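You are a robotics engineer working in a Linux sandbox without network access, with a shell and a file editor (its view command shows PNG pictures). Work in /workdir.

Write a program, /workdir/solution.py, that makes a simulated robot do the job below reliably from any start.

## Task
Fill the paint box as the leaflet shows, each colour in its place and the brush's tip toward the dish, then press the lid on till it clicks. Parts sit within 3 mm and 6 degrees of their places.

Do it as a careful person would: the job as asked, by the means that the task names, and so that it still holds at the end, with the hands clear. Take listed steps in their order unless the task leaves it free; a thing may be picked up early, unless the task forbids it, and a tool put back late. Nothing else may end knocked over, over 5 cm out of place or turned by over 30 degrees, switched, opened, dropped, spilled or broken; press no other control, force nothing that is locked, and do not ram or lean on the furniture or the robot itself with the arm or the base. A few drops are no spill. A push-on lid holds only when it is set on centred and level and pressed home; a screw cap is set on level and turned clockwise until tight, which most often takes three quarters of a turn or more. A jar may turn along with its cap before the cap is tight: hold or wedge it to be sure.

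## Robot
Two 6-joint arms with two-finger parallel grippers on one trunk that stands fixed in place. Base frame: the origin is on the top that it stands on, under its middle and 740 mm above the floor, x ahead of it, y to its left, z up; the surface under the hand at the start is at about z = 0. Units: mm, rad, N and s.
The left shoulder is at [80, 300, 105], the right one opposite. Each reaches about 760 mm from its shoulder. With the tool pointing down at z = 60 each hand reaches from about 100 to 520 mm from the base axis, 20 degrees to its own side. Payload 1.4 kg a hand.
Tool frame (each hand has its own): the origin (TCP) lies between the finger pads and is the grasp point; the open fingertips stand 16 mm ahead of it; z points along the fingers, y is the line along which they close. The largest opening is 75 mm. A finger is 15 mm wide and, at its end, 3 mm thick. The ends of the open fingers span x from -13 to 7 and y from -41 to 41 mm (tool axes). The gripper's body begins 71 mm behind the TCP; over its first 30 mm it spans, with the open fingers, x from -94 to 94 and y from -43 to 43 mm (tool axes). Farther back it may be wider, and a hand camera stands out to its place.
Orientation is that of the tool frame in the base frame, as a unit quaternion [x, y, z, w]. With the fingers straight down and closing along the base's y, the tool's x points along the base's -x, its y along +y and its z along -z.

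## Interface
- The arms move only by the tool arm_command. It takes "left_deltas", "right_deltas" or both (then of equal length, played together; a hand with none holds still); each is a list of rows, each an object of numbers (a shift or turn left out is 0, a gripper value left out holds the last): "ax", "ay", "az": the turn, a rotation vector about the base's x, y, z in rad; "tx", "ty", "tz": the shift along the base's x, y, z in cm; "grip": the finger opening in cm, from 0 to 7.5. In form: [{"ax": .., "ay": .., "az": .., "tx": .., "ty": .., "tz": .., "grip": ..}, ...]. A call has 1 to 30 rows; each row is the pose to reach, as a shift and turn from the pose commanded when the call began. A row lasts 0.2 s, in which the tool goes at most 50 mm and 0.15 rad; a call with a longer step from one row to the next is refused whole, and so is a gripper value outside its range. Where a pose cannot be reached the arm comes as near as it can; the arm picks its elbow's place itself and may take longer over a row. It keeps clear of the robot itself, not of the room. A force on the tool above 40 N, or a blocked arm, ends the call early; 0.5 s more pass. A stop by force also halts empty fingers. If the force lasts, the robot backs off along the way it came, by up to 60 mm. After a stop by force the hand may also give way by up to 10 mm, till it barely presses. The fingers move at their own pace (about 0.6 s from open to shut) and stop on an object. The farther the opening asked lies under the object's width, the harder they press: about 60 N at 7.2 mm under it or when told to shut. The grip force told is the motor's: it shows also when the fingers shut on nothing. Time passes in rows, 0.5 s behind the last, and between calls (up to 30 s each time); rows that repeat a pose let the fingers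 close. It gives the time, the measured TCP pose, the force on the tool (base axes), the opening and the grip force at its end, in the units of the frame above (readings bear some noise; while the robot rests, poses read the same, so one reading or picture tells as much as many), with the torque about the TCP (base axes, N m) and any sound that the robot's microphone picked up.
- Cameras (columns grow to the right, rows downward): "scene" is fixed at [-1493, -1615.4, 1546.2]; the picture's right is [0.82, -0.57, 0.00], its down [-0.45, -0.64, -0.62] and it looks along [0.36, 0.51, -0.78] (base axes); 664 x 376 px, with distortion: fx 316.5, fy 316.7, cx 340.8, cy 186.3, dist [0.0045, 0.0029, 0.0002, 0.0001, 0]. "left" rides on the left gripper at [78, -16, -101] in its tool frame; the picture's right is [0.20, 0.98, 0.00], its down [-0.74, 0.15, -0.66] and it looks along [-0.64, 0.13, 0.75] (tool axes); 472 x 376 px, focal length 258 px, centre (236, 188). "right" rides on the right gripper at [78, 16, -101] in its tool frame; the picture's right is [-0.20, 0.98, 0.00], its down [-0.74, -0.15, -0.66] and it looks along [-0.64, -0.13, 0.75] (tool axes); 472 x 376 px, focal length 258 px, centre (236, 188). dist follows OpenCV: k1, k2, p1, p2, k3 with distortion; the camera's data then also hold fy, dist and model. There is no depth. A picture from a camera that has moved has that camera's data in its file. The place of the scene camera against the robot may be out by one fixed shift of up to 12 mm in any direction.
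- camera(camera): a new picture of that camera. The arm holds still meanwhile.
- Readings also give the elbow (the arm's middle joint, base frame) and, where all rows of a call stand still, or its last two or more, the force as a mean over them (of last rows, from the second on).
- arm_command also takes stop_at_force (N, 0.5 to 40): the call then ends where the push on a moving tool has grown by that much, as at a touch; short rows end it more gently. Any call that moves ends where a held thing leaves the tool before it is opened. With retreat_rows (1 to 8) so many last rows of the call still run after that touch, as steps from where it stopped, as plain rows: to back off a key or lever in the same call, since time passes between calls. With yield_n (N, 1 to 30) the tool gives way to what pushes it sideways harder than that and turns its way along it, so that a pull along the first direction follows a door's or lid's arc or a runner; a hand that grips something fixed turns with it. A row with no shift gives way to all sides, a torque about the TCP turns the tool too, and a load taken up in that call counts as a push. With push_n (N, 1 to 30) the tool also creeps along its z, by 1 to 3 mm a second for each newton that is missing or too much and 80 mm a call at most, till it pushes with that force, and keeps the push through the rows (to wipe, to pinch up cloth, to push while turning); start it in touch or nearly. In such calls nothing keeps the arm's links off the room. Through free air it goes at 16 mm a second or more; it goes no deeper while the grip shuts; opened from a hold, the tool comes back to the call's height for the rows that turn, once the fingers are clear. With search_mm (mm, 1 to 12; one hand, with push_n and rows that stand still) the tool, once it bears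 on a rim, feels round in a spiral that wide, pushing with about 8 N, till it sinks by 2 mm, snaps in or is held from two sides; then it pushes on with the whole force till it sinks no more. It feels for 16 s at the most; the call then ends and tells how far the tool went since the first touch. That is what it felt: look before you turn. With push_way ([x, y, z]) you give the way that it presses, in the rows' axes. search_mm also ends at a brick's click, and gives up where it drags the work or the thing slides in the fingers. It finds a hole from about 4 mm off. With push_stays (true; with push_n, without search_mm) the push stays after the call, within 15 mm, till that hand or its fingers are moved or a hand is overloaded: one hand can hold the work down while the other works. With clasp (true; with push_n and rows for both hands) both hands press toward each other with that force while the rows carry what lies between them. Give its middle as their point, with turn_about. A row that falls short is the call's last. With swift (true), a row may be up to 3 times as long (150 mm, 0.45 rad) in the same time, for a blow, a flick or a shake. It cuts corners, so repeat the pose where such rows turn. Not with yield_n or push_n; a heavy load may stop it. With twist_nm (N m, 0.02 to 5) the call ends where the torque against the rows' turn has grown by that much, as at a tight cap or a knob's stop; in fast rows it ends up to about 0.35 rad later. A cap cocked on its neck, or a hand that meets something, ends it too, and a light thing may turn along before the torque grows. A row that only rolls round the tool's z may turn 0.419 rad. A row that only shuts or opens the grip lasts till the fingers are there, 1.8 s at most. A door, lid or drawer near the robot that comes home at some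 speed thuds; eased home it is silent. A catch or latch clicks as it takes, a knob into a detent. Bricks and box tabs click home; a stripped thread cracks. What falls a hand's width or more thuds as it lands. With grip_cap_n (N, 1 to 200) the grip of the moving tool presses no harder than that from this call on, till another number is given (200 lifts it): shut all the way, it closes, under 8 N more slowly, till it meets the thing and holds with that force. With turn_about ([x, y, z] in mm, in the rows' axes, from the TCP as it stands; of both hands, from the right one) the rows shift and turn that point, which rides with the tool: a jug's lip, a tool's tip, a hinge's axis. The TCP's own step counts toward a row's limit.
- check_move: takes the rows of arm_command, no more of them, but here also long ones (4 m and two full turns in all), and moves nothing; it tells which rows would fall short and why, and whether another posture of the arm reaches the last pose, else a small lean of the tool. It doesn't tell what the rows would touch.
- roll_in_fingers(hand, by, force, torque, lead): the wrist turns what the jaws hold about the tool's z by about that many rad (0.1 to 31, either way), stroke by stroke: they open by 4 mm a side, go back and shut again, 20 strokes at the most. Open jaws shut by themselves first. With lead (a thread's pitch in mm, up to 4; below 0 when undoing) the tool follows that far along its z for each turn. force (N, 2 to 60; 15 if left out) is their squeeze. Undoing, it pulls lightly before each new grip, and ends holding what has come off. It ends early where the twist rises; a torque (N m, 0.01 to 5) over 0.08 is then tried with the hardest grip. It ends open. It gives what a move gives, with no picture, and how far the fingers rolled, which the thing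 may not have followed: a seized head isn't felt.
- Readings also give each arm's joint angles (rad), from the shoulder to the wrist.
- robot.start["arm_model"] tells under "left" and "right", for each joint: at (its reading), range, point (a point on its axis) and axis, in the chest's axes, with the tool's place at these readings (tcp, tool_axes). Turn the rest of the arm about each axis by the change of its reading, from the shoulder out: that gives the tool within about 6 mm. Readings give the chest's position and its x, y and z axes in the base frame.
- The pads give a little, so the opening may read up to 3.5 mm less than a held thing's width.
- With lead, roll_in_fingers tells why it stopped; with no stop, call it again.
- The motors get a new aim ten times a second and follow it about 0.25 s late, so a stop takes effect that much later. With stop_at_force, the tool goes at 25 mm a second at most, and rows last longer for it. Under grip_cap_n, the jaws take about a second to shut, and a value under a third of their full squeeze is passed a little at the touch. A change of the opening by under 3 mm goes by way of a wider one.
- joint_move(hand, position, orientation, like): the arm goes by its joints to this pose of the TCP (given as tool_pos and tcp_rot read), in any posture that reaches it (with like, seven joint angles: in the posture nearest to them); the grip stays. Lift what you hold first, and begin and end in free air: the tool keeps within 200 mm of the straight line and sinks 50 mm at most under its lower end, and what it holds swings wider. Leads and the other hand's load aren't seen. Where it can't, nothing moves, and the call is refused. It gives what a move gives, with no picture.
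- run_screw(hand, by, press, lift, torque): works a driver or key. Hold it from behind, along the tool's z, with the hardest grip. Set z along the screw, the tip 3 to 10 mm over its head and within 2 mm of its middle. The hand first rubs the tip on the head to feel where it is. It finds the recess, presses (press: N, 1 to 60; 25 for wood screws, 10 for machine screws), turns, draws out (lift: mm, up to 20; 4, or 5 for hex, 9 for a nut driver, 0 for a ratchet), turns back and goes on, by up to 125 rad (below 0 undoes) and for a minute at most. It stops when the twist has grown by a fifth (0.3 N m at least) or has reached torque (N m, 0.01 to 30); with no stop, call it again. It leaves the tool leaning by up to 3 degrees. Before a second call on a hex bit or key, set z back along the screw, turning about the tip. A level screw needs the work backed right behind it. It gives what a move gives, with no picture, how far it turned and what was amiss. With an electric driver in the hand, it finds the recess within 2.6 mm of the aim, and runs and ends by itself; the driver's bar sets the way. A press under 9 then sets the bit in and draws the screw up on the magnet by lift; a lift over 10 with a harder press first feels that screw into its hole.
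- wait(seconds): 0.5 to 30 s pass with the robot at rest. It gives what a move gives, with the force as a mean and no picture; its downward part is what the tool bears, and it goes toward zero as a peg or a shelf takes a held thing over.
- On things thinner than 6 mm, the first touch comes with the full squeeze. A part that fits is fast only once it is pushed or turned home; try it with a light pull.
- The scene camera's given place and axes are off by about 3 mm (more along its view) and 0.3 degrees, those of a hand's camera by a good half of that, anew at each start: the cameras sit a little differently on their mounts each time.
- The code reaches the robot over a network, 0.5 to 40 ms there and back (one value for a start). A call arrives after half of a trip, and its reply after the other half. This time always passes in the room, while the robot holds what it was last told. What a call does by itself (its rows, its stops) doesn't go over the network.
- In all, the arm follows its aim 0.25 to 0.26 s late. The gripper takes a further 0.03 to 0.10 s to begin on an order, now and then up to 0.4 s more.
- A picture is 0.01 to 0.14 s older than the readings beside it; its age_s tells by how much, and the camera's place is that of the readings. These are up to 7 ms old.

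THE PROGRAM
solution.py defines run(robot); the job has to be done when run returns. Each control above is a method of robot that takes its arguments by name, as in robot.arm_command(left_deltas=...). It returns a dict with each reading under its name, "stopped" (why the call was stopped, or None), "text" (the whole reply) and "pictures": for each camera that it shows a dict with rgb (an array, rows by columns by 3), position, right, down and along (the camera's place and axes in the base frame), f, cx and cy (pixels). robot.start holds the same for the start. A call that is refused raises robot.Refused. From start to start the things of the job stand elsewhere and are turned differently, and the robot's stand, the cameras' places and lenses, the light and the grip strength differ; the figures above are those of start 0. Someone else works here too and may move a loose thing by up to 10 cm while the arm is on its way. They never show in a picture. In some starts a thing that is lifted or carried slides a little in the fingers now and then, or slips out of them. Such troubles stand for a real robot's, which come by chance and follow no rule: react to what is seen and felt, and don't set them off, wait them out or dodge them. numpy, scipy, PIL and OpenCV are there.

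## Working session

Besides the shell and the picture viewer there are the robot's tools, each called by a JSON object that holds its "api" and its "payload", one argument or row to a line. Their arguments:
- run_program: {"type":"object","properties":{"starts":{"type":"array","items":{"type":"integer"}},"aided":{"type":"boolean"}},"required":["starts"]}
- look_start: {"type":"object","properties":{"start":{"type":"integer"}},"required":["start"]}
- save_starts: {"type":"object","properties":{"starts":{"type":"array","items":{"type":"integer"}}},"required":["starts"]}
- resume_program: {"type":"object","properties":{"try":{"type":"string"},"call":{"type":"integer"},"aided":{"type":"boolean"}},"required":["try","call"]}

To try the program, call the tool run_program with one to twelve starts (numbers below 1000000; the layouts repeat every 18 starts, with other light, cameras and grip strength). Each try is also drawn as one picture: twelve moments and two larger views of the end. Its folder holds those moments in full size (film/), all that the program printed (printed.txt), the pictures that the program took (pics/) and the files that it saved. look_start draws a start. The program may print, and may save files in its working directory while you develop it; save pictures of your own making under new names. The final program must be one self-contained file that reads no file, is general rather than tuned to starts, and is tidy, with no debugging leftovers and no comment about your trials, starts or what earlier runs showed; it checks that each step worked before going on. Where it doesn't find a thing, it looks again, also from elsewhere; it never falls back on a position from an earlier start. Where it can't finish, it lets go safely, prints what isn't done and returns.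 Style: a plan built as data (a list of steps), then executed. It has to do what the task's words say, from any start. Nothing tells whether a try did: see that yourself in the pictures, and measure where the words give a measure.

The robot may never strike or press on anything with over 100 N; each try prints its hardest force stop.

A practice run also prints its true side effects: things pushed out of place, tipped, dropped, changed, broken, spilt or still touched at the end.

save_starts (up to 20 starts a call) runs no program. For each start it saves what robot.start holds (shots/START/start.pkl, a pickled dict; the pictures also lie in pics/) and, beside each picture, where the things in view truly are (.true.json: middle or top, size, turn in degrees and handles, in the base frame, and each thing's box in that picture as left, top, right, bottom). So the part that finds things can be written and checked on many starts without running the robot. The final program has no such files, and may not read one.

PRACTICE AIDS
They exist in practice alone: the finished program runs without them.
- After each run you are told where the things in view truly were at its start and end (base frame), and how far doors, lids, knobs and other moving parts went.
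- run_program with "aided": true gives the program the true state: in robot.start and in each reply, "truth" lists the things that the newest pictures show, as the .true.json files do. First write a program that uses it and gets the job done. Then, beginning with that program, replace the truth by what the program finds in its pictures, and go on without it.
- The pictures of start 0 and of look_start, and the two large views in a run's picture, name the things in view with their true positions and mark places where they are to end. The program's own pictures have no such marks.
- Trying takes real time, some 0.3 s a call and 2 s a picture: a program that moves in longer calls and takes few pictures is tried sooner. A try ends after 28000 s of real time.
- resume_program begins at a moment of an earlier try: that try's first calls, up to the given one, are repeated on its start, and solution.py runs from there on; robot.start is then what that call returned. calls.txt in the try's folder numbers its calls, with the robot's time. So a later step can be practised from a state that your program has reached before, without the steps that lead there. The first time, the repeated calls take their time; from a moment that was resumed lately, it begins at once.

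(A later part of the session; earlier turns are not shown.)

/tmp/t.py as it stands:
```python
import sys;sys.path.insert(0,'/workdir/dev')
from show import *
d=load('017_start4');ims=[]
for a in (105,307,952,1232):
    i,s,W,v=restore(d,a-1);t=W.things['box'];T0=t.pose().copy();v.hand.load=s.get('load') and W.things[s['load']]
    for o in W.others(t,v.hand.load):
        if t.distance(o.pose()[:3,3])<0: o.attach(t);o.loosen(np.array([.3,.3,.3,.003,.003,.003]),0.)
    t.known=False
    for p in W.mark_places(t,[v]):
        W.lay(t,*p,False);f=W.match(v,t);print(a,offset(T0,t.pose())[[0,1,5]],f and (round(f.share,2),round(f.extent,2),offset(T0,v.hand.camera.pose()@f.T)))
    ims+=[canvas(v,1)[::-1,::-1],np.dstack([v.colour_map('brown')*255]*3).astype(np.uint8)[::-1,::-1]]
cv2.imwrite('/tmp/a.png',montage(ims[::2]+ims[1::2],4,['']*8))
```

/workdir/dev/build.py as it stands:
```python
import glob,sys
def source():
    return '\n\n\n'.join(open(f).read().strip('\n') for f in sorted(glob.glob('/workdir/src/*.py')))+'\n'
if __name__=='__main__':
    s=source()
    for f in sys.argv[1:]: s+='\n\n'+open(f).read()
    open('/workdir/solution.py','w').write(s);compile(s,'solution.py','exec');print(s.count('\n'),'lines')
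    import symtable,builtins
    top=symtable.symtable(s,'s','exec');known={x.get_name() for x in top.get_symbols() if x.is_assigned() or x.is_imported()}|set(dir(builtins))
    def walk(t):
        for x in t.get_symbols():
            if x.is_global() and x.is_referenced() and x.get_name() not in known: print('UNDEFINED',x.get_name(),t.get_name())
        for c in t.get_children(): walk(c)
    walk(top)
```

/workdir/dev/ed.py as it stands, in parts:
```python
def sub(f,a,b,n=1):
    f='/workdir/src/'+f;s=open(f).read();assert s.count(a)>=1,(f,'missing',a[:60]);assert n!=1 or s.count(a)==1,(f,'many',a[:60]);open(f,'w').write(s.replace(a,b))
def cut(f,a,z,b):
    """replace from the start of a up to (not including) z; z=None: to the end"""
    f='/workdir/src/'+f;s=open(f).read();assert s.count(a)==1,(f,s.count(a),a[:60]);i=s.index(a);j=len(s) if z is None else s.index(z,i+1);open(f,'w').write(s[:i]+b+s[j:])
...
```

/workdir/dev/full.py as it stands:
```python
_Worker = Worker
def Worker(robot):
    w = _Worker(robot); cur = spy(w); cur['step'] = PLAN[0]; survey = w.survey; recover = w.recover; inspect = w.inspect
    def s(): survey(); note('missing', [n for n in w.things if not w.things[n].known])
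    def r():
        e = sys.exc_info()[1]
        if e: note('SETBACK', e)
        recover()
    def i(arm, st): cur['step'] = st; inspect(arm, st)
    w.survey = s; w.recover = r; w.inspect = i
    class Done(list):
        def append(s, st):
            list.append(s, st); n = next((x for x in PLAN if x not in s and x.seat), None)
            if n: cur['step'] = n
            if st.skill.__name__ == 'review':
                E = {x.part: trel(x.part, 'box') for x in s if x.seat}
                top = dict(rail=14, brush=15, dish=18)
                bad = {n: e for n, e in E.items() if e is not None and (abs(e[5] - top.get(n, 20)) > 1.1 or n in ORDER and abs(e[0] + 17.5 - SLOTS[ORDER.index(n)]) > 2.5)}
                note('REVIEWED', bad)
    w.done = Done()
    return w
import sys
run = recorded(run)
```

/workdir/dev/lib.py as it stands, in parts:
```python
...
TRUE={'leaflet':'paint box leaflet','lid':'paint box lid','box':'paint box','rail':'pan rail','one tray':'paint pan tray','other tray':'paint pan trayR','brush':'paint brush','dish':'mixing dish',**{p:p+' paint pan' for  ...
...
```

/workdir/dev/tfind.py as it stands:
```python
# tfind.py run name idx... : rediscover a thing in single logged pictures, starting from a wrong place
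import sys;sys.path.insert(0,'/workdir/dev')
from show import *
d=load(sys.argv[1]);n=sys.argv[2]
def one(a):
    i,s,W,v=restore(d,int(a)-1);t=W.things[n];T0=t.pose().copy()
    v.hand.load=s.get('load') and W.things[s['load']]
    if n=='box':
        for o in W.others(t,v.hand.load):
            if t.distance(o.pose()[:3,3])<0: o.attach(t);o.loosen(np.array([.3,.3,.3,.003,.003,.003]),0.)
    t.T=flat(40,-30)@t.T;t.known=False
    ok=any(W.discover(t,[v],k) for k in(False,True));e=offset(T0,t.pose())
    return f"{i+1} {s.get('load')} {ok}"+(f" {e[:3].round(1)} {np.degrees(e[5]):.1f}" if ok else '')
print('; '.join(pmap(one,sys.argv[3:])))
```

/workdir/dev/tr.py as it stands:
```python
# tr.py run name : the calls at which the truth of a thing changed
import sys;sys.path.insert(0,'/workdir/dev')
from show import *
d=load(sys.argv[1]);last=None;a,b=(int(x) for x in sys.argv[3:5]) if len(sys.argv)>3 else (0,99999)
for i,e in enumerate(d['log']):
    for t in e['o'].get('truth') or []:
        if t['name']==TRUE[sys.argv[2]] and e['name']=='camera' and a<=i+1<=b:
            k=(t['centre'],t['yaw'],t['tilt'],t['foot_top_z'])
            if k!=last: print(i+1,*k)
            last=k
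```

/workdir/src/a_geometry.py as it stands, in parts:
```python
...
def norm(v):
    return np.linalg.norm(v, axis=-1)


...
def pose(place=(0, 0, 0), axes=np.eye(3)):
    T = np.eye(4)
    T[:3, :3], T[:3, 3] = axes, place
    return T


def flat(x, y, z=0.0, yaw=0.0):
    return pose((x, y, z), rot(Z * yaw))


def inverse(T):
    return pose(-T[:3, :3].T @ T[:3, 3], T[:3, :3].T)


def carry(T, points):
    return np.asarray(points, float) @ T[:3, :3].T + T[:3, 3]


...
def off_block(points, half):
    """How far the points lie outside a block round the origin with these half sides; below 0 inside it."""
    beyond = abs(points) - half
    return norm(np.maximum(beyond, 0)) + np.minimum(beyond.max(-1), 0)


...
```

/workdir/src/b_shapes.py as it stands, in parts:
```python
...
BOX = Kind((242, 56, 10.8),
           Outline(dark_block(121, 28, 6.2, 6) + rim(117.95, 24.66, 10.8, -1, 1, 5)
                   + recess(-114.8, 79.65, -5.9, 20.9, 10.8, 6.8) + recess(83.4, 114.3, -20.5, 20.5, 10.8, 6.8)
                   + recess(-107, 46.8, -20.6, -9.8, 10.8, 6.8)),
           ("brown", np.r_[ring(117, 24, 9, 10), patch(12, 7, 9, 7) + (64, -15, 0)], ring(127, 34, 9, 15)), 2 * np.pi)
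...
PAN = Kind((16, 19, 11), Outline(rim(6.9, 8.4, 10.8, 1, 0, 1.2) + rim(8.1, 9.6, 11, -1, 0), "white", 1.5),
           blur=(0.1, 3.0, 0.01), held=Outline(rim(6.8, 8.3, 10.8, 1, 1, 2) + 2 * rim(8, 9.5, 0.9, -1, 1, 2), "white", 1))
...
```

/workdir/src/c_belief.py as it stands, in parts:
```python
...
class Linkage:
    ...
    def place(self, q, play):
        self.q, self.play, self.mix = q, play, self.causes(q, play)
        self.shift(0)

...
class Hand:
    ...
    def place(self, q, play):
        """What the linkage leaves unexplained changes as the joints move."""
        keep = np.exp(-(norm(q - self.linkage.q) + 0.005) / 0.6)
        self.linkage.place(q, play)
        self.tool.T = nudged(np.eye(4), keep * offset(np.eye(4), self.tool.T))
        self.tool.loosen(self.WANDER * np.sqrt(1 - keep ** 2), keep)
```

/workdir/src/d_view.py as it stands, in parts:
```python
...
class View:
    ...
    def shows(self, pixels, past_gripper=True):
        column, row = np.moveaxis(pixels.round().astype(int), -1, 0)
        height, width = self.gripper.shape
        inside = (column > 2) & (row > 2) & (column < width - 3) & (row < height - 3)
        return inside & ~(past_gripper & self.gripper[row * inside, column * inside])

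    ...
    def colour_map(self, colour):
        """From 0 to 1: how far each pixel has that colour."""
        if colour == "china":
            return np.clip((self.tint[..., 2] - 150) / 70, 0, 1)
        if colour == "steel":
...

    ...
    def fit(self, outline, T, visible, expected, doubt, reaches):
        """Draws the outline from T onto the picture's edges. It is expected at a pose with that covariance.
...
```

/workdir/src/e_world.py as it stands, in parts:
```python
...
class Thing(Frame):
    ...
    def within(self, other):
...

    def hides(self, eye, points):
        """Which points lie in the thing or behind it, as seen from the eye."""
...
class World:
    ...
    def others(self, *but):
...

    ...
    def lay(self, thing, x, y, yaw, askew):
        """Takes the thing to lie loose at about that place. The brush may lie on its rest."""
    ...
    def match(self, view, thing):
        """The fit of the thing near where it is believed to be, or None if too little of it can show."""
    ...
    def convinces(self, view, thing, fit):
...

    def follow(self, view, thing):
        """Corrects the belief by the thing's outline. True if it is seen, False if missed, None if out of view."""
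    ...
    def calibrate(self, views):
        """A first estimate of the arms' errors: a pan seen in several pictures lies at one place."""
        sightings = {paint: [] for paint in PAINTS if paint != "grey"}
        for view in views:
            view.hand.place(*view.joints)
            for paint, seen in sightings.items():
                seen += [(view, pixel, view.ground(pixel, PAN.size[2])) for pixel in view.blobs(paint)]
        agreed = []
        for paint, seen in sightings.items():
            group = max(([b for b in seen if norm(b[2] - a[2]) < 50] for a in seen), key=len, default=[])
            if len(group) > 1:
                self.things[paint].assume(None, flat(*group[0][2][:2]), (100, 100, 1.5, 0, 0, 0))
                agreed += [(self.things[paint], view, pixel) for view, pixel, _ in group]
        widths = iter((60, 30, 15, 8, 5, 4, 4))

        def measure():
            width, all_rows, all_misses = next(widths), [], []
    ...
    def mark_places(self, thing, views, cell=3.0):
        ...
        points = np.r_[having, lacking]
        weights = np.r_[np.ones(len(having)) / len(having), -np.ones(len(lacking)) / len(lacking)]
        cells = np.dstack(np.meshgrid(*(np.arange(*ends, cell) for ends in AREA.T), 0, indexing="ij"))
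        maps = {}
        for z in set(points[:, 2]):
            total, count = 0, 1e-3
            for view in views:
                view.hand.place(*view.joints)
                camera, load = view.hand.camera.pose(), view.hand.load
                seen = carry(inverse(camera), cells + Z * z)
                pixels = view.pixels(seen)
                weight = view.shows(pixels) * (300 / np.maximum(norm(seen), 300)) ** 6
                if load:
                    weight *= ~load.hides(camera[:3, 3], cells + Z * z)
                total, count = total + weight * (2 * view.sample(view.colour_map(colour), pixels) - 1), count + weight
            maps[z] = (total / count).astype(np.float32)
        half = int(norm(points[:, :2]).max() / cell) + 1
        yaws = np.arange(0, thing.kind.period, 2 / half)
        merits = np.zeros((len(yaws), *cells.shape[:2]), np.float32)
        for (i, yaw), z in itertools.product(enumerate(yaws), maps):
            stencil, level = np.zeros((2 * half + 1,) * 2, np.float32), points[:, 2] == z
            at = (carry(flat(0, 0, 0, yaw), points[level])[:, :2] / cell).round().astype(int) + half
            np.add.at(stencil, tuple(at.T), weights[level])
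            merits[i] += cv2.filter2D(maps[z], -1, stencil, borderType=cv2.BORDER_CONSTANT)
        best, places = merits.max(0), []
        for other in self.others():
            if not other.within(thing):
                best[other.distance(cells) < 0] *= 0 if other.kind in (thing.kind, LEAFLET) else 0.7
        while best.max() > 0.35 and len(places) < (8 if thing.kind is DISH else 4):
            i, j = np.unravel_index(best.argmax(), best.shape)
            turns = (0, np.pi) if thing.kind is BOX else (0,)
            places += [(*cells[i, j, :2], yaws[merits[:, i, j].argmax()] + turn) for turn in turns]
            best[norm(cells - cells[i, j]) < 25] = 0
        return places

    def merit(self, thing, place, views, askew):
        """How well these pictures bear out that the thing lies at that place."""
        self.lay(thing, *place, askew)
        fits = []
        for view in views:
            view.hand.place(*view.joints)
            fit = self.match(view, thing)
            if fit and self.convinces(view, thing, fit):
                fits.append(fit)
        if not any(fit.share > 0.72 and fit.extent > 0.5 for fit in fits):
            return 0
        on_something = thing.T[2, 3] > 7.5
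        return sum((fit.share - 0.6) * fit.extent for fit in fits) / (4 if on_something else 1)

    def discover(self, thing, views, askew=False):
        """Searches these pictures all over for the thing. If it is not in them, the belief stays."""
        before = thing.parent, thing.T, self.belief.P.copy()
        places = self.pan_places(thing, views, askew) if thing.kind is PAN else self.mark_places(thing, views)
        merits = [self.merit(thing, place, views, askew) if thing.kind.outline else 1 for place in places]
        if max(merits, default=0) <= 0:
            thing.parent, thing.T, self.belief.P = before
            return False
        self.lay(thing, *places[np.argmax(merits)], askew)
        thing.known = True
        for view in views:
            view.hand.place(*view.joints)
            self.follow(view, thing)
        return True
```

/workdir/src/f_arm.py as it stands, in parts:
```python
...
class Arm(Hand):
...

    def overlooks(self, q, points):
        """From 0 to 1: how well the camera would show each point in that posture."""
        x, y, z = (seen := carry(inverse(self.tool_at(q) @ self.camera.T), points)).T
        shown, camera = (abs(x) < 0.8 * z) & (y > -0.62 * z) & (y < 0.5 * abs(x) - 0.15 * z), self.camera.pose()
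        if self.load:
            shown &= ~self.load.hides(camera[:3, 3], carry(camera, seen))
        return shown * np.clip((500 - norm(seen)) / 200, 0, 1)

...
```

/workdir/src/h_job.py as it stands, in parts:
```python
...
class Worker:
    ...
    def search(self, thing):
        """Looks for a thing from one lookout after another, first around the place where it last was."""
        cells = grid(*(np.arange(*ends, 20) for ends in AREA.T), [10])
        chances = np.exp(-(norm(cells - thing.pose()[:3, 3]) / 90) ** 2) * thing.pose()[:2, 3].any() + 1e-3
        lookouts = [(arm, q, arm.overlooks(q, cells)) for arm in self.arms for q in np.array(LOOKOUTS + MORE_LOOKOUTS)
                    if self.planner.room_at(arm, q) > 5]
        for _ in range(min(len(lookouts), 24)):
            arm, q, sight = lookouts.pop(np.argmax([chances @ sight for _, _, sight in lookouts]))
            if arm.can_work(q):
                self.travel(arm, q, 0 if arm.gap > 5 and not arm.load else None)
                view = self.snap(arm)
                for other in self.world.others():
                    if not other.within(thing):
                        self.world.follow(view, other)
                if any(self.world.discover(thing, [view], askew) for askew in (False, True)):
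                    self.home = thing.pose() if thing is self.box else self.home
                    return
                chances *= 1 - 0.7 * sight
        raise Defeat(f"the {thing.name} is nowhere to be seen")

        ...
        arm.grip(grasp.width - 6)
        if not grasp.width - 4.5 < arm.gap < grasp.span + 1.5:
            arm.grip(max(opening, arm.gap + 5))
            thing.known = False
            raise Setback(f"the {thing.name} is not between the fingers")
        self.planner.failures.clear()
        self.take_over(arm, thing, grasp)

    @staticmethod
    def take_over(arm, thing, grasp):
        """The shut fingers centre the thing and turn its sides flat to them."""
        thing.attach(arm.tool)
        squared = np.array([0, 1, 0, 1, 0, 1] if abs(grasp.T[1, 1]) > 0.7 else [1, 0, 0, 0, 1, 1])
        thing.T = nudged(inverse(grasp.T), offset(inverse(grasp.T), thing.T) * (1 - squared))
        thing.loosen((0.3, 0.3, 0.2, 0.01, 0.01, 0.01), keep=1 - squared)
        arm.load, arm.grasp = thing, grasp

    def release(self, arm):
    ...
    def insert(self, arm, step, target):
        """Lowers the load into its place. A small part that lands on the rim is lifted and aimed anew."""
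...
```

View /tmp/a.png

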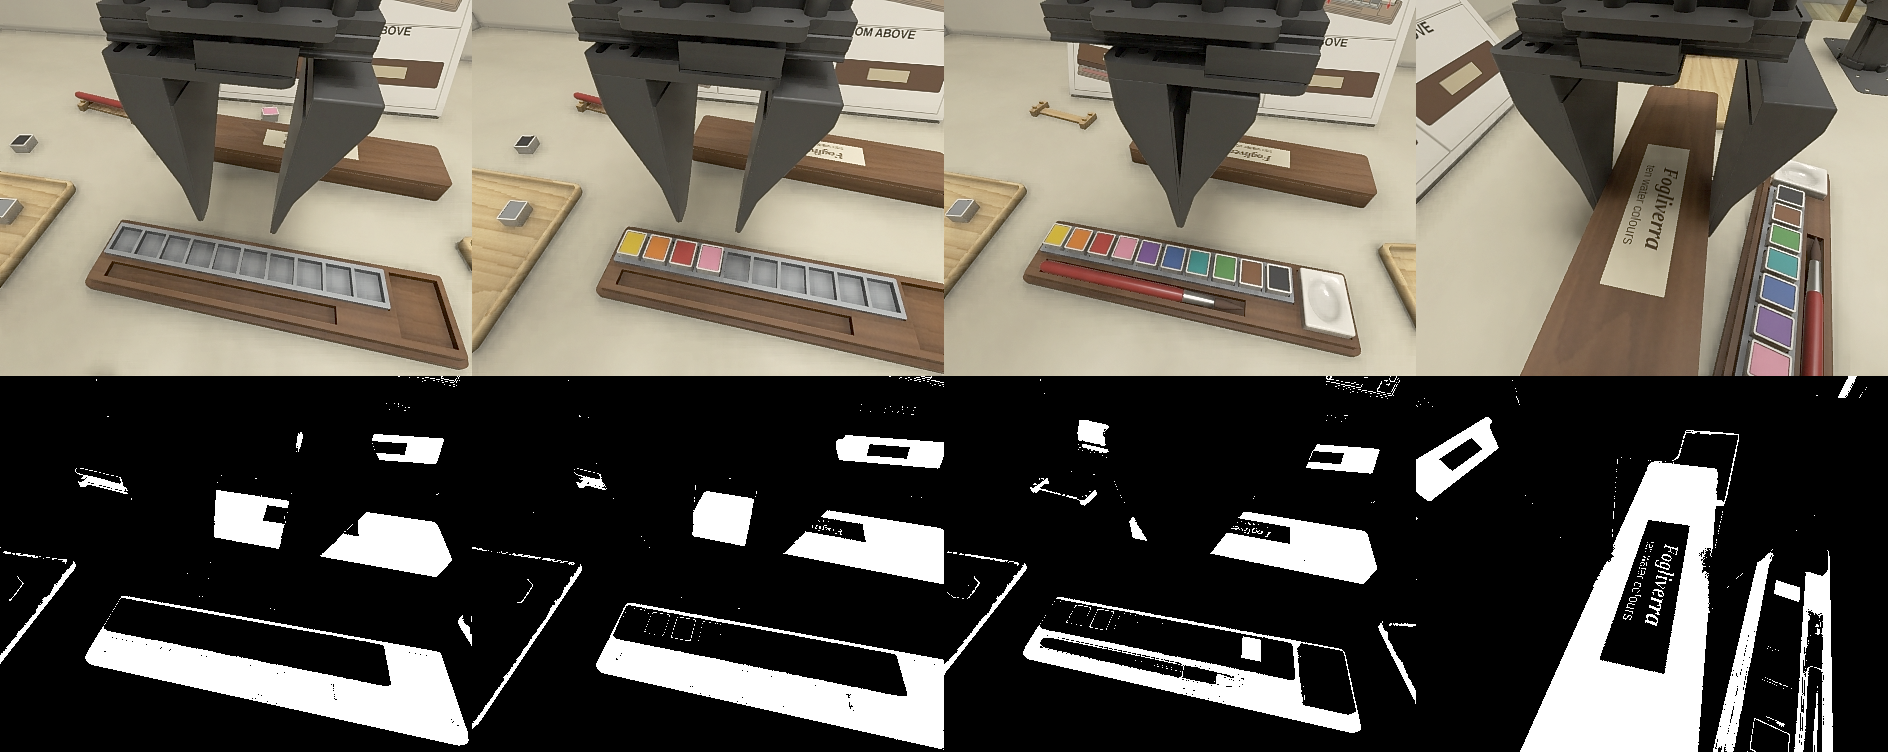

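```bash
cd /workdir && cat > /tmp/e.py <<'E'
import sys;sys.path.insert(0,'/workdir/dev')
from ed import *
cut('e_world.py','    def merit(self','    def discover(','''    def merit(self, thing, place, views, askew):
        """How well these pictures bear out that the thing lies at that place, with all that is in it."""
        self.lay(thing, *place, askew)
        family = [other for other in self.things.values() if other.within(thing)]
        beyond_ends = carry(thing.pose(), np.outer((1, -1), X) * 0.6 * thing.kind.size[0])
        fits, plain, pinned = [], False, False
        for view in views:
            view.hand.place(*view.joints)
            seen = {other: fit for other in family if (fit := self.match(view, other)) and self.convinces(view, other, fit)}
            fits += seen.values()
            plain |= sum(fit.extent for fit in seen.values() if fit.share > 0.72) > 0.5
            if any(other.kind is PAN for other in family):
                pinned |= any(other.kind is PAN for other in seen)
            else:
                pinned |= bool(seen) and view.overlooks(beyond_ends).any()
        on_something = thing.T[2, 3] > 7.5
        return plain * pinned * sum((fit.share - 0.6) * fit.extent for fit in fits) / (4 if on_something else 1)

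''')
sub('e_world.py','''                camera, load = view.hand.camera.pose(), view.hand.load
                seen = carry(inverse(camera), cells + Z * z)
                pixels = view.pixels(seen)
                weight = view.shows(pixels) * (300 / np.maximum(norm(seen), 300)) ** 6
                if load:
                    weight *= ~load.hides(camera[:3, 3], cells + Z * z)
                total, count = total + weight * (2 * view.sample(view.colour_map(colour), pixels) - 1), count + weight
''','''                seen = carry(inverse(view.hand.camera.pose()), cells + Z * z)
                weight = view.overlooks(cells + Z * z) * (300 / np.maximum(norm(seen), 300)) ** 6
                total += weight * (2 * view.sample(view.colour_map(colour), view.pixels(seen)) - 1)
                count += weight
''')
sub('e_world.py','''            view.hand.place(*view.joints)
            self.follow(view, thing)
        return True''','''            view.hand.place(*view.joints)
            for other in self.others():
                if other.within(thing):
                    self.follow(view, other)
        return True''')
sub('d_view.py','''    @staticmethod
    def sample(''','''    def overlooks(self, points):
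        """Which points of the base frame lie in the picture, and not behind the hand or its load."""
        camera, load = self.hand.camera.pose(), self.hand.load
        shown = self.shows(self.pixels(carry(inverse(camera), points)))
        return shown & ~load.hides(camera[:3, 3], points) if load else shown

    @staticmethod
    def sample(''')
sub('f_arm.py','def overlooks(self, q, points):','def would_see(self, q, points):')
sub('h_job.py','arm.overlooks(q, cells)','arm.would_see(q, cells)')
E
python3 /tmp/e.py; sed -i 's/    B.P\*=0/    B.P*=0;h.place=lambda *a:None/' dev/show.py; python3 dev/tfind.py 017_start4 box 105 147 307 513 602 699 744 827 877 948 952 953 976 978 1232 1238 1246; python3 dev/tfind.py 017_start4 rail 75 77 82;  cat dev/tsurvey.py | head -30
```

```text
105 None True [-0.  -0.   0.3] 0.0; 147 None False; 307 None True [-0.  -0.2  0.7] 0.0; 513 None True [ 0.  -0.2  0.7] -0.0; 602 None True [ 0.1 -0.2  0.7] 0.0; 699 None True [ 0.1 -0.2  0.7] 0.0; 744 None True [ 0.1 -0.1  0.6] 0.0; 827 None True [ 0.3 -0.2  0.6] -0.0; 877 None True [-0.  -0.2  0.6] 0.0; 948 None True [ 0.4 -0.2  0.6] -0.0; 952 None True [-0.4 -0.1  0.4] 0.1; 953 None True [-0.3 -0.2  0.7] -0.2; 976 lid False; 978 lid False; 1232 lid True [ -4.9 -30.7   0.6] -12.2; 1238 lid False; 1246 lid False
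75 None True [ 0.  0. -0.] -0.0; 77 None True [ 0. -0. -0.] -0.0; 80 None False
import sys;sys.path.insert(0,'/workdir/dev')
from lib import *
D=runs();LAY=pickle.load(open('/workdir/dev/lay.pkl','rb'))
def one(s):
    d=D[s];t0=time.time();B,W,H,S,G=replay(d,['over']);out=[]
    for v in S: W.sight_fingers(v)
    G=list(G);V=[v for e,v in G];W.calibrate(V);T=dict(LAY[s%18]);T.update({tname(t):t for e,v in G for t in e['truth']})
    M={}
    del W.things['rest'];mer=W.merit
    def f(t,*a): m=mer(t,*a);M[t.name].append(round(float(m),2));return m
    W.merit=f
    for n,t in W.things.items(): M[n]=[1] if n=='leaflet' else [];W.discover(t,V)
    txt=str(getattr(W,'dbg','')[:2]);E=[]
    P=np.array([(t.T[:2,3],T[TRUE[n]]['centre'][:2]) for n,t in W.things.items() if t.known and t.kind is not TRAY and TRUE[n] in T])
    A=cv2.estimateAffinePartial2D(P[:,0].copy(),P[:,1].copy(),ransacReprojThreshold=12)[0];txt+=f' scale {norm(A[0,:2]):.3f}'
    for t in W.things.values(): t.T=flat(*(A@np.r_[t.T[:2,3],1]),t.T[2,3],yaw_of(t.T)+A[1,0])
    for n,t in W.things.items():
        if TRUE[n] not in T: continue
        if not t.known: txt+=f' MISS {n} {T[TRUE[n]]["centre"][:2]} {M[n]}';continue
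        k=TRUE[n] if t.kind is not TRAY else 'paint pan tray'+'R'*int(t.T[1,3]<150)
        P=tpose(T[k]);e=norm(P[:3,3]-t.T[:3,3]);a=wrap(yaw_of(P)-yaw_of(t.T),t.kind.period);E.append(e)
        m=np.sort(M[n])[::-1]
        if e>8 or abs(a)>.12: txt+=f' BAD {n} {e:.0f} {a:.2f} {m}'
        elif m[0]<.15 or n!='leaflet' and len(m)>1 and m[1]>.6*m[0]: txt+=f' weak {n} {m[:2]}'
    print(s,len(V),f'{time.time()-t0:.0f}s med {np.median(E):.1f}',txt,flush=True)
pmap(one,[int(a) for a in sys.argv[1:]] or list(D))
```

```bash
cd /workdir && time python3 dev/tsurvey.py | cut -c1-200; python3 dev/build.py dev/rec.py dev/full.py
```

```text
1 9 12s med 1.3  scale 0.999 BAD leaflet 9 0.02 [1] weak lid [1.41 1.34] weak rail [1.63 1.1 ]
0 9 13s med 1.3  scale 1.001 BAD leaflet 8 0.01 [1] weak lid [1.46 1.34] weak rail [2.05 1.51] MISS yellow [135.0, 308.0] []
2 16 18s med 1.0  scale 0.998 BAD leaflet 9 0.04 [1] weak lid [2.31 2.31] weak rail [1.73 1.22]
3 16 18s med 0.9  scale 0.996 weak lid [2.71 1.97] weak rail [2.26 1.49] MISS grey [276.0, 390.0] []
5 16 19s med 0.7  scale 0.992 BAD leaflet 14 0.00 [1] weak lid [2.26 2.18] weak rail [1.79 1.1 ] weak purple [2.4 2.4]
4 16 20s med 1.0  scale 0.995 weak lid [3.29 3.04] weak rail [2.59 1.79] weak one tray [1.72 1.1 ]
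7 16 18s med 1.3  scale 0.999 weak lid [2.54 1.76] weak rail [2.68 1.74]
8 16 18s med 0.7  scale 0.996 weak lid [2.36 2.05] weak rail [2.75 1.76]
9 16 17s med 0.6  scale 0.996 BAD leaflet 14 -0.02 [1] weak lid [2.43 1.6 ] weak rail [2.39 1.7 ]
10 16 18s med 0.7  scale 0.999 weak lid [3.21 2.87] weak rail [3.04 2.02] MISS brown [286.0, -279.0] [0.0]
11 16 18s med 0.8  scale 0.999 weak lid [2.62 2.32] weak rail [2.64 1.81]
12 16 17s med 1.2  scale 0.997 BAD leaflet 9 -0.02 [1] weak lid [2.46 1.8 ] weak green [2.58 2.53]
13 16 18s med 1.1  scale 0.999 BAD leaflet 9 0.03 [1] weak lid [2.4  2.02] weak rail [2.57 1.8 ]
14 16 18s med 1.4  scale 1.004 weak lid [2.63 2.16] weak rail [3.21 2.27] weak one tray [1.2 1.1]
15 16 17s med 0.9  scale 0.998 weak lid [2.57 1.84] weak rail [1.66 1.14]
16 16 19s med 0.7  scale 0.998 weak lid [2.8 2.6] weak rail [3.23 2.27] weak one tray [1.25 1.19]
17 16 18s med 0.9  scale 1.000 BAD leaflet 12 -0.01 [1] weak lid [2.6  2.49]
18 16 17s med 1.1  scale 0.999 weak lid [2.31 2.18] weak rail [2.22 1.4 ] MISS yellow [135.0, 308.0] []
19 16 17s med 0.7  scale 0.996 weak lid [2.27 2.22]
1877 lines
real	2m54.862s
user	5m18.252s
sys	0m3.021s
```

```bash
cd /workdir && sed 's/M\[t.name\].append(round(float(m),2));/M[t.name].append(round(float(m),2));t.name in("lid","rail") and m>0 and print(s,t.name,np.round(a[0],2),round(m,2),T[TRUE[t.name]]["centre"]);/' dev/tsurvey.py > /tmp/t.py && python3 /tmp/t.py 2 5 | cut -c1-150
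```

```text
2 lid [463.    95.     1.42] 2.31 [468.0, 88.0, 10.0]
2 lid [460.    68.     1.42] 2.31 [468.0, 88.0, 10.0]
2 lid [466.   122.     1.42] 1.59 [468.0, 88.0, 10.0]
2 rail [490.  365.    1.6] 1.73 [500.0, 357.0, 4.0]
2 rail [493.  392.    1.6] 1.21 [500.0, 357.0, 4.0]
2 rail [493.   338.     1.66] 1.22 [500.0, 357.0, 4.0]
2 rail [490.   419.     1.66] 0.58 [500.0, 357.0, 4.0]
2 16 18s med 1.0  scale 0.998 BAD leaflet 9 0.04 [1] weak lid [2.31 2.31] weak rail [1.73 1.22]
5 lid [466.   140.     1.73] 2.18 [466.0, 135.0, 10.0]
5 lid [460.   167.     1.73] 2.26 [466.0, 135.0, 10.0]
5 lid [466.   113.     1.69] 2.07 [466.0, 135.0, 10.0]
5 rail [379.  200.    1.6] 1.79 [381.0, 187.0, 4.0]
5 rail [379.   227.     1.54] 1.1 [381.0, 187.0, 4.0]
5 rail [379.   173.     1.54] 1.01 [381.0, 187.0, 4.0]
5 rail [379.   254.     1.54] 0.6 [381.0, 187.0, 4.0]
5 16 19s med 0.7  scale 0.992 BAD leaflet 14 0.00 [1] weak lid [2.26 2.18] weak rail [1.79 1.1 ] weak purple [2.4 2.4]
```

```bash
cd /workdir && cat > /tmp/e.py <<'E'
import sys;sys.path.insert(0,'/workdir/dev')
from ed import *
cut('e_world.py','''            turns = (0, np.pi) if thing.kind is BOX''','''        return places

    def merit''','''            x, y, yaw = *cells[i, j, :2], yaws[merits[:, i, j].argmax()]
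            places += [(x, y, yaw + turn) for turn in ((0, np.pi) if thing.kind is BOX else (0,))]
            best[off_block(carry(inverse(flat(x, y, 0, yaw)), cells), np.divide(thing.kind.size, 2)) < 8] = 0
''')
E
python3 /tmp/e.py; python3 dev/tsurvey.py 2 5 10 14 | cut -c1-160; P=.02 python3 dev/dry.py 2 7 | cut -c1-200; python3 dev/build.py dev/rec.py dev/full.py
```

```text
2 16 15s med 1.2  scale 0.998 BAD leaflet 9 0.04 [1] BAD brush 45 -3.13 [0.71 0.   0.   0.  ]
5 16 16s med 1.1  scale 0.995 BAD leaflet 8 -0.01 [1]
10 16 16s med 0.7  scale 0.999 MISS brown [286.0, -279.0] [0.0]
14 16 16s med 1.4  scale 1.004 weak one tray [1.2 1.1]
The paint box is filled and its lid has clicked shut.
2 270 calls 25 s
The paint box is filled and its lid has clicked shut.
7 290 calls 32 s
1877 lines
```

{"api": "run_program", "payload": {
  "starts": [0,1,2,7,13,14],
  "aided": true
}}

```text
start 0: the program ran to its end; ended at 1776 s after 1550 calls; force stops 0; side effects: paint dish is still touched; picture: runs/020_start0/film.png
truly, at the start (base frame, mm): paint box middle [194.0, 157.0, 5.0], turned 171.0 degrees; pan rail middle [373.0, 118.0, 4.0], turned -79.0 degrees; brown paint pan middle [404.0, -136.0, 6.0], turned -139.0 degrees; black paint pan middle [565.0, 306.0, 6.0], turned -53.0 degrees; paint brush middle [423.0, 347.0, 13.0], turned -84.0 degrees; paint box lid middle [455.0, 120.0, 10.0], turned -87.0 degrees; grey paint pan middle [326.0, 340.0, 10.0], turned -83.0 degrees; brush rest middle [421.0, 369.0, 6.0], turned -84.0 degrees; paint pan tray middle [299.0, 390.0, 6.0], turned -90.0 degrees; paint pan tray middle [200.0, -96.0, 6.0], turned -90.0 degrees; paint box leaflet middle [607.0, 33.0, 133.0], turned -91.0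 degrees
truly, at the end (base frame, mm): paint box middle [164.0, 137.0, 5.0], turned 179.0 degrees; pan rail middle [182.0, 129.0, 10.0], turned 179.0 degrees; green paint pan middle [134.0, 129.0, 15.0], turned 180.0 degrees; brown paint pan middle [115.0, 129.0, 15.0], turned 180.0 degrees; black paint pan middle [96.0, 129.0, 15.0], turned 0.0 degrees; mixing dish middle [193.0, 390.0, 125.0], turned 42.0 degrees; paint brush middle [194.0, 152.0, 11.0], turned 179.0 degrees; paint box lid middle [455.0, 120.0, 10.0], turned -87.0 degrees; paint pan tray middle [299.0, 390.0, 6.0], turned -90.0 degrees; paint pan tray middle [198.0, -97.0, 6.0], turned -90.0 degrees
Stopped, as the left arm was stopped on its way. Not done: put in dish, review box, put in lid, press home lid.
calls 1550 pics 283 cpu 138

start 1: the program ran to its end; ended at 1144 s after 1000 calls; force stops 0; side effects: none; picture: runs/020_start1/film.png
truly, at the start (base frame, mm): paint box middle [262.0, 144.0, 5.0], turned -83.0 degrees; pan rail middle [372.0, 140.0, 4.0], turned -89.0 degrees; red paint pan middle [324.0, 376.0, 10.0], turned 173.0 degrees; blue paint pan middle [411.0, 316.0, 6.0], turned 104.0 degrees; teal paint pan middle [383.0, 273.0, 6.0], turned -64.0 degrees; brown paint pan middle [432.0, 133.0, 6.0], turned -34.0 degrees; black paint pan middle [463.0, 510.0, 6.0], turned 86.0 degrees; paint brush middle [472.0, 362.0, 13.0], turned -89.0 degrees; paint box lid middle [497.0, 99.0, 10.0], turned -87.0 degrees; brush rest middle [472.0, 384.0, 6.0], turned -89.0 degrees; paint pan tray middle [277.0, 378.0, 6.0], turned -90.0 degrees; paint pan tray middle [299.0, -100.0, 6.0], turned -90.0 degrees; paint box leaflet middle [643.0, 145.0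, 133.0], turned -90.0 degrees
truly, at the end (base frame, mm): paint box middle [267.0, 158.0, 5.0], turned -83.0 degrees; pan rail middle [270.0, 194.0, 12.0], turned -84.0 degrees; yellow paint pan middle [261.0, 279.0, 19.0], turned -84.0 degrees; orange paint pan middle [263.0, 260.0, 19.0], turned -84.0 degrees; red paint pan middle [265.0, 241.0, 18.0], turned 96.0 degrees; pink paint pan middle [267.0, 222.0, 18.0], turned -84.0 degrees; purple paint pan middle [269.0, 203.0, 17.0], turned -84.0 degrees; paint brush middle [248.0, 187.0, 11.0], turned -83.0 degrees; paint box lid middle [497.0, 99.0, 10.0], turned -87.0 degrees; paint pan tray middle [277.0, 379.0, 6.0], turned -90.0 degrees; grey paint pan middle [304.0, 329.0, 10.0], turned -83.0 degrees; paint pan tray middle [299.0, -100.0, 6.0], turned -90.0 degrees
Stopped, as the yellow is not where it was. Not done: put in yellow, review box, put in lid, press home lid.
calls 1000 pics 218 cpu 114

start 2: the program ran to its end; ended at 2220 s after 1869 calls; force stops 1, the hardest at 40 N; side effects: none; picture: runs/020_start2/film.png
truly, at the start (base frame, mm): paint box middle [234.0, 186.0, 5.0], turned 6.0 degrees; pan rail middle [500.0, 357.0, 4.0], turned -89.0 degrees; mixing dish middle [380.0, 107.0, 6.0], turned -72.0 degrees; paint brush middle [421.0, 332.0, 13.0], turned -90.0 degrees; paint box lid middle [468.0, 88.0, 10.0], turned 80.0 degrees; brush rest middle [421.0, 354.0, 6.0], turned -90.0 degrees; grey paint pan middle [326.0, 340.0, 10.0], turned -83.0 degrees; paint pan tray middle [299.0, 390.0, 6.0], turned -90.0 degrees; paint pan tray middle [299.0, -100.0, 6.0], turned -90.0 degrees; paint box leaflet middle [634.0, 92.0, 133.0], turned -91.0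 degrees
truly, at the end (base frame, mm): brown paint pan middle [252.0, 36.0, 10.0], turned -26.0 degrees; paint box lid middle [217.0, 92.0, 15.0], turned 154.0 degrees; paint pan tray middle [299.0, 390.0, 6.0], turned -90.0 degrees; brush rest middle [421.0, 354.0, 6.0], turned -90.0 degrees; paint pan tray middle [299.0, -100.0, 6.0], turned -90.0 degrees
The paint box is filled and its lid has clicked shut.
calls 1869 pics 326 cpu 135

start 7: the program ran to its end; ended at 1101 s after 964 calls; force stops 0; side effects: none; picture: runs/020_start7/film.png
truly, at the start (base frame, mm): paint box middle [192.0, 187.0, 5.0], turned -177.0 degrees; pan rail middle [396.0, 153.0, 4.0], turned -94.0 degrees; yellow paint pan middle [345.0, 235.0, 6.0], turned 179.0 degrees; blue paint pan middle [325.0, 418.0, 6.0], turned -2.0 degrees; teal paint pan middle [589.0, 383.0, 6.0], turned -135.0 degrees; green paint pan middle [462.0, -100.0, 6.0], turned -53.0 degrees; mixing dish middle [425.0, -195.0, 6.0], turned -177.0 degrees; paint brush middle [422.0, 407.0, 13.0], turned -89.0 degrees; paint box lid middle [461.0, 119.0, 10.0], turned -91.0 degrees; brush rest middle [421.0, 429.0, 6.0], turned -89.0 degrees; paint pan tray middle [244.0, 413.0, 6.0], turned -82.0 degrees; paint pan tray middle [299.0, -100.0, 6.0], turned -90.0 degrees; paint box leaflet middle [622.0, 111.0, 133.0], turned -85.0 degrees
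truly, at the end (base frame, mm): paint box middle [181.0, 173.0, 5.0], turned -176.0 degrees; pan rail middle [199.0, 166.0, 10.0], turned 4.0 degrees; purple paint pan middle [208.0, 167.0, 15.0], turned 4.0 degrees; blue paint pan middle [189.0, 166.0, 15.0], turned 4.0 degrees; teal paint pan middle [171.0, 164.0, 15.0], turned -176.0 degrees; green paint pan middle [152.0, 163.0, 15.0], turned 4.0 degrees; brown paint pan middle [133.0, 161.0, 15.0], turned 4.0 degrees; black paint pan middle [114.0, 160.0, 15.0], turned -176.0 degrees; paint brush middle [250.0, 194.0, 13.0], turned 5.0 degrees; paint box lid middle [461.0, 119.0, 10.0], turned -91.0 degrees; paint pan tray middle [244.0, 413.0, 6.0], turned -82.0 degrees; grey paint pan middle [278.0, 367.0, 10.0], turned -75.0 degrees; brush rest middle [419.0, 428.0, 6.0], turned -90.0 degrees; paint pan tray middle [299.0, -100.0, 6.0], turned -90.0 degrees
Stopped, as the brush is not between the fingers. Not done: put in brush, put in dish, review box, put in lid, press home lid.
calls 964 pics 188 cpu 85

start 13: the program ran to its end; ended at 1411 s after 1264 calls; force stops 0; side effects: none; picture: runs/020_start13/film.png
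truly, at the start (base frame, mm): paint box middle [254.0, 160.0, 5.0], turned -75.0 degrees; pan rail middle [379.0, 160.0, 4.0], turned -90.0 degrees; yellow paint pan middle [249.0, 554.0, 6.0], turned -169.0 degrees; red paint pan middle [381.0, 429.0, 6.0], turned 39.0 degrees; blue paint pan middle [376.0, 389.0, 6.0], turned -179.0 degrees; black paint pan middle [479.0, 365.0, 6.0], turned -56.0 degrees; mixing dish middle [556.0, -85.0, 6.0], turned 85.0 degrees; paint brush middle [427.0, 382.0, 13.0], turned -98.0 degrees; paint box lid middle [459.0, 145.0, 10.0], turned -90.0 degrees; grey paint pan middle [326.0, 340.0, 10.0], turned -83.0 degrees; brush rest middle [430.0, 404.0, 6.0], turned -98.0 degrees; paint pan tray middle [299.0, 390.0, 6.0], turned -90.0 degrees; paint box leaflet middle [607.0, 188.0, 133.0], turned -89.0 degrees; paint pan tray middle [338.0, -104.0, 6.0], turned -107.0 degrees
truly, at the end (base frame, mm): paint box middle [273.0, 177.0, 5.0], turned -73.0 degrees; pan rail middle [275.0, 196.0, 10.0], turned 107.0 degrees; yellow paint pan middle [250.0, 277.0, 15.0], turned 107.0 degrees; orange paint pan middle [256.0, 259.0, 15.0], turned 107.0 degrees; red paint pan middle [265.0, 242.0, 17.0], turned -73.0 degrees; pink paint pan middle [267.0, 223.0, 15.0], turned 107.0 degrees; purple paint pan middle [272.0, 205.0, 15.0], turned 107.0 degrees; blue paint pan middle [278.0, 186.0, 15.0], turned 107.0 degrees; teal paint pan middle [283.0, 168.0, 15.0], turned -73.0 degrees; green paint pan middle [289.0, 150.0, 15.0], turned 107.0 degrees; brown paint pan middle [294.0, 132.0, 15.0], turned 107.0 degrees; black paint pan middle [300.0, 114.0, 15.0], turned 107.0 degrees; mixing dish middle [556.0, -85.0, 6.0],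 turned 85.0 degrees; paint brush middle [249.0, 201.0, 11.0], turned -73.0 degrees; paint box lid middle [459.0, 145.0, 10.0], turned -90.0 degrees; paint pan tray middle [301.0, 392.0, 6.0], turned -90.0 degrees
Stopped, as the brush is not where it was. Not done: put in brush, put in dish, review box, put in lid, press home lid.
calls 1264 pics 245 cpu 102

start 14: the program ran to its end; ended at 1151 s after 988 calls; force stops 0; side effects: none; picture: runs/020_start14/film.png
truly, at the start (base frame, mm): paint box middle [290.0, 30.0, 5.0], turned -89.0 degrees; pan rail middle [376.0, 41.0, 4.0], turned -93.0 degrees; yellow paint pan middle [478.0, 202.0, 6.0], turned 164.0 degrees; orange paint pan middle [362.0, -230.0, 6.0], turned -141.0 degrees; green paint pan middle [396.0, -146.0, 6.0], turned -66.0 degrees; brown paint pan middle [342.0, -364.0, 6.0], turned -95.0 degrees; black paint pan middle [362.0, 214.0, 6.0], turned 162.0 degrees; mixing dish middle [457.0, -174.0, 6.0], turned -147.0 degrees; paint brush middle [443.0, 306.0, 13.0], turned -87.0 degrees; paint box lid middle [456.0, 43.0, 10.0], turned -87.0 degrees; brush rest middle [442.0, 328.0, 6.0], turned -87.0 degrees; paint pan tray middle [284.0, 288.0, 6.0], turned -62.0 degrees; paint pan tray middle [277.0, -223.0, 6.0], turned -83.0 degrees; paint box leaflet middle [618.0, 59.0, 133.0], turned -87.0 degrees
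truly, at the end (base frame, mm): paint box lid middle [302.0, 33.0, 17.0], turned -90.0 degrees; paint pan tray middle [283.0, 289.0, 6.0], turned -62.0 degrees; paint pan tray middle [277.0, -223.0, 6.0], turned -83.0 degrees
The paint box is filled and its lid has clicked shut.
calls 988 pics 199 cpu 72
```

```bash
cd /workdir && cat > dev/n.sh <<'E'
#!/bin/bash
# n.sh run [from to] : compact notes
awk -v a=${2:-0} -v b=${3:-99999} '$1>=a && $1<=b' /workdir/runs/$1/notes.txt | sed 's/array//; s/  */ /g; s/\. / /g; s/\.\]/]/g; s/\[ /[/g; s/ \]/]/g; s/-0 /0 /g; s/inspected/insp/' | cut -c1-${W:-150}
E
chmod +x dev/n.sh; dev/n.sh 020_start1 0 200; dev/n.sh 020_start1 700 | grep -v "aimed\|down" | head -20; python3 dev/tr.py 020_start1 rail | head -12
```

```text
60 missing []
65 pick rail left direct cost 0.0 grasp 0.0 26 42.0 [366 142 0]
89 aimed BRR [-0.7 -1.3 5.7 0.1 -0.2 0]
91 down BRR [0.1 -0.2 2.6 0.6 0.6 0.3] F 4.4 [-16.3 7 6 0 2 18]
99 insp BRR (3.9, ([1.3, 0.2, 1.9, 0.4, -1.2, 0.3])) [-16.3 7 6 0 1 18]
99 SETBACK the rail does not lie flat in its place
106 pick rail left direct cost 0.0 grasp 0.0 26 42.0 [262 164 8]
138 aimed BRR [0.5 1 5.7 0 -0.3 0]
141 down BRR [-1 -0.3 1.6 -0.8 0.6 -0] F 6.7 [-18.2 7.3 7 0 1 16]
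149 insp BRR (-0.2, ([-0.4, -0.5, -0.3, 0.3, 0 , 0])) [-17.3 7.2 6 0 0 14]
154 pick yellow left direct cost 0.7 grasp 0.7 19 35.0 [124 454 0]
171 aimed BRY [0.9 1.6 7.3 0.1 0 -0.1]
174 down BR- [0.2 -0.4 0.1 -1.6 1.3 -0.3] F 6.3 [-103.8 7.7 10 0 2 22]
182 insp BRY (0.9, ([0 , 0.1, 0.8, 0.1, -0.5, -0])) [-103 5.8 9 1 0 20]
187 pick orange left direct cost 0.0 grasp 0.0 19 35.0 [134 4 0]
709 insp BRR (2.3, ([0.4, -0.9, 0.9, 0.9, 0.7, 0.4])) [-18.2 7.3 6 0 0 14]
709 SETBACK the rail does not lie flat in its place
716 pick rail left direct cost 16.6 grasp 0.0 26 31.0 [273 178 7]
762 insp BRR (1.8, ([1.7, 0 , 1 , 0.6, 0.4, 0.4])) [-17.1 8.1 6 0 0 14]
772 insp Brr (inf, ([0.6, 0 , 0.4, 0.6, 0.3, 0.4])) [-17.1 8.1 6 0 0 14]
772 SETBACK the rail does not lie flat in its place
774 searching rail
783 search rail True [271 160 8] [276.0, 177.0, 10.0]
788 pick rail left direct cost 15.1 grasp 0.0 26 42.0 [271 160 8]
829 insp bRR (0.9, ([0 , 1 , 0.4, -0.9, 0.1, -0.3])) [-35.2 8.4 6 0 1 18]
839 insp bRy (inf, ([0., 0., 0., 0., 0., 0])) [-121 7.8 13 0 1 25]
839 SETBACK the yellow does not lie flat in its place
841 searching yellow
845 search yellow True [252 277 7] [259.0, 279.0, 19.0]
848 pick yellow left RELAY cost 0.0 grasp 0.0 19 35.0 [252 277 7]
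858 SETBACK the yellow is not between the fingers
861 searching yellow
865 search yellow True [264 279 0] [261.0, 279.0, 19.0]
868 pick yellow left RELAY cost 4.6 grasp 1.6 19 35.0 [264 279 0]
873 SETBACK the yellow is not where it was
5 [372.0, 140.0, 4.0] -89.0 0 [0.0, 8.0]
79 [266.0, 164.0, 53.0] -84.0 1 [49.0, 58.0]
81 [267.0, 164.0, 30.0] -84.0 0 [25.0, 34.0]
86 [269.0, 161.0, 15.0] -83.0 0 [11.0, 19.0]
91 [267.0, 161.0, 12.0] -83.0 2 [6.0, 18.0]
95 [267.0, 161.0, 12.0] -83.0 1 [6.0, 18.0]
122 [267.0, 163.0, 54.0] -83.0 0 [50.0, 59.0]
124 [267.0, 165.0, 30.0] -83.0 0 [26.0, 34.0]
131 [268.0, 162.0, 15.0] -83.0 1 [11.0, 20.0]
138 [269.0, 162.0, 15.0] -83.0 1 [11.0, 20.0]
141 [268.0, 163.0, 11.0] -83.0 1 [7.0, 16.0]
145 [271.0, 164.0, 10.0] -83.0 0 [6.0, 14.0]
```

```bash
cd /workdir && dev/n.sh 020_start14 | grep -v "aimed" | tail -22; python3 dev/tr.py 020_start14 lid | tail -5; cat > /tmp/t.py <<'E'
import sys;sys.path.insert(0,'/workdir/dev')
from show import *
d=load(sys.argv[1]);a,b=int(sys.argv[2]),int(sys.argv[3])
for i in range(a-1,min(b,len(d['log']))):
    e=d['log'][i];o=e['o']
    if e['name']=='check_move': continue
    k='right' if 'right_deltas' in e['kw'] else 'left';tr={t['name']:t for t in o.get('truth') or []}
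    print(i+1,e['name'][:3],len(e['kw'].get(k+'_deltas',[])),*([o.get(k+'_tool_pos'),o.get(k+'_wrist_force'),o.get(k+'_finger_gap')] if e['name']!='camera' else []),*[(l['centre'],l['yaw'],l['foot_top_z'],l['tilt']) for n in sys.argv[4:] if (l:=tr.get(TRUE[n]))])
E
cp /tmp/t.py dev/calls.py; python3 dev/calls.py 020_start14 968 990 lid | sed 's/\.0//g'
```

```text
675 insp BRB (0.2, ([0.2, -0.3, 0.2, 0 , 0.2, -0.1])) [50 7 9 0 0 20]
680 pick black left direct cost 4.1 grasp 0.0 19 24.0 [365 216 -0]
715 down B-- [-0.7 -0.3 1.2 -0.3 0.4 -0.2] F 4.4 [68 7 9 0 0 20]
723 insp BRB (0.8, ([0 , -0.3, 0.6, -0.6, -0.3, -0.3])) [68 7 9 0 0 20]
728 pick brush left direct cost 1.3 grasp 0.0 9 25.0 [444 309 9]
765 down BRB [-0.4 0.1 3 -0.3 0 -0.1] F 4.2 [-29 -15 8 0 1 18]
773 insp BRB (2.1, ([0.4, -0.4, 1.9, 0 , 0.2, 0])) [-29 -16 6 0 0 16]
778 pick dish right direct cost 0.7 grasp 0.7 40 56.0 [466 -171 -0]
821 down B-- [-0.8 -0.2 0.7 0.9 0.2 0.1] F 4.7 [98 0 6 0 1 19]
829 insp bRD (-0.3, ([0.1, -0.2, -0.4, 0.4, 0 , 0.2])) [98 0 6 0 0 18]
841 insp BRB (inf, ([-3.6, 0.4, 1.5, 0.4, 20.4, -0.2])) [47 7 9 0 22 25]
841 SETBACK the brown does not lie flat in its place
846 pick brown right RELAY cost 1.7 grasp 0.0 19 24.0 [316 -13 10]
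871 aside [157 -6 0]
876 pick brown left direct cost 0.2 grasp 0.0 19 35.0 [157 -6 0]
901 down B-- [0.7 -0.5 0.5 -0.8 0.6 0.1] F 5.6 [47.9 6.8 11 0 1 23]
909 insp BRB (0.6, ([-0.6, -0.5, 0.4, -0.5, -0.4, -0.2])) [47.9 6.8 9 0 0 20]
914 REVIEWED {}
919 pick lid left direct cost 0.7 grasp 0.7 56 72.0 [462 46 -1]
966 down --L [0.2 0.2 0.3 0.7 0.2 0] F 3.9 [-1 0 6 0 0 27]
968 REPLY None ['heard: snap']
974 insp B-L (0.4, ([0 , -0.3, 0.2, -0.4, 0 , 0])) [-1 0 6 0 0 27]
934 [355.0, 33.0, 57.0] -91.0 1 [45.0, 69.0]
936 [356.0, 35.0, 41.0] -90.0 1 [30.0, 53.0]
951 [303.0, 32.0, 22.0] -90.0 0 [11.0, 33.0]
962 [302.0, 32.0, 22.0] -90.0 0 [11.0, 33.0]
966 [302.0, 33.0, 17.0] -90.0 0 [6.0, 27.0]
968 arm 3 [306.7, 33.4, 30.9] [0.3, -1.3, 0.9] 71.6 ([302, 33, 17], -90, [6, 27], 0)
969 arm 11 [305.4, 35.1, 68.7] [-0.4, -0.1, -1.2] 71.6 ([302, 33, 17], -90, [6, 27], 0)
970 cam 0 ([302, 33, 17], -90, [6, 27], 0)
973 arm 17 [305, 36.6, 81.1] [-2.5, 2.4, -1.1] 71.6 ([302, 33, 17], -90, [6, 27], 0)
974 cam 0 ([302, 33, 17], -90, [6, 27], 0)
977 arm 17 [305.6, 30, 79.6] [-1, 3.1, -0.1] 0.1 ([302, 33, 17], -90, [6, 27], 0)
978 cam 0 ([302, 33, 17], -90, [6, 27], 0)
979 arm 10 [305.5, 32.4, 46.4] [0, 1, 1.8] 0.1 ([302, 33, 17], -90, [6, 27], 0)
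980 arm 4 [305.2, 32.2, 45.5] [1.3, -2.3, 9.6] 0.1 ([302, 33, 17], -90, [6, 27], 0)
981 arm 6 [305.3, 32.2, 45.8] [-0.2, 0.1, 5.4] 0.1 ([302, 33, 17], -90, [6, 27], 0)
982 arm 11 [304.7, 35, 69.7] [-1, -0.1, -1.6] 0.1 ([302, 33, 17], -90, [6, 27], 0)
983 arm 3 [304.4, 34.6, 69.5] [-0.1, -1.5, -0.4] 0.1 ([302, 33, 17], -90, [6, 27], 0)
984 arm 3 [185, -388.3, 141.7] [-0.6, -0.4, -0.6] 29 ([302, 33, 17], -90, [6, 27], 0)
986 arm 22 [189.5, 388.6, 143.1] [1, 0.2, 1.6] 0.1 ([302, 33, 17], -90, [6, 27], 0)
988 arm 4 [189.7, -389.8, 141.8] [-2.8, 0.6, -1.6] 29 ([302, 33, 17], -90, [6, 27], 0)
```

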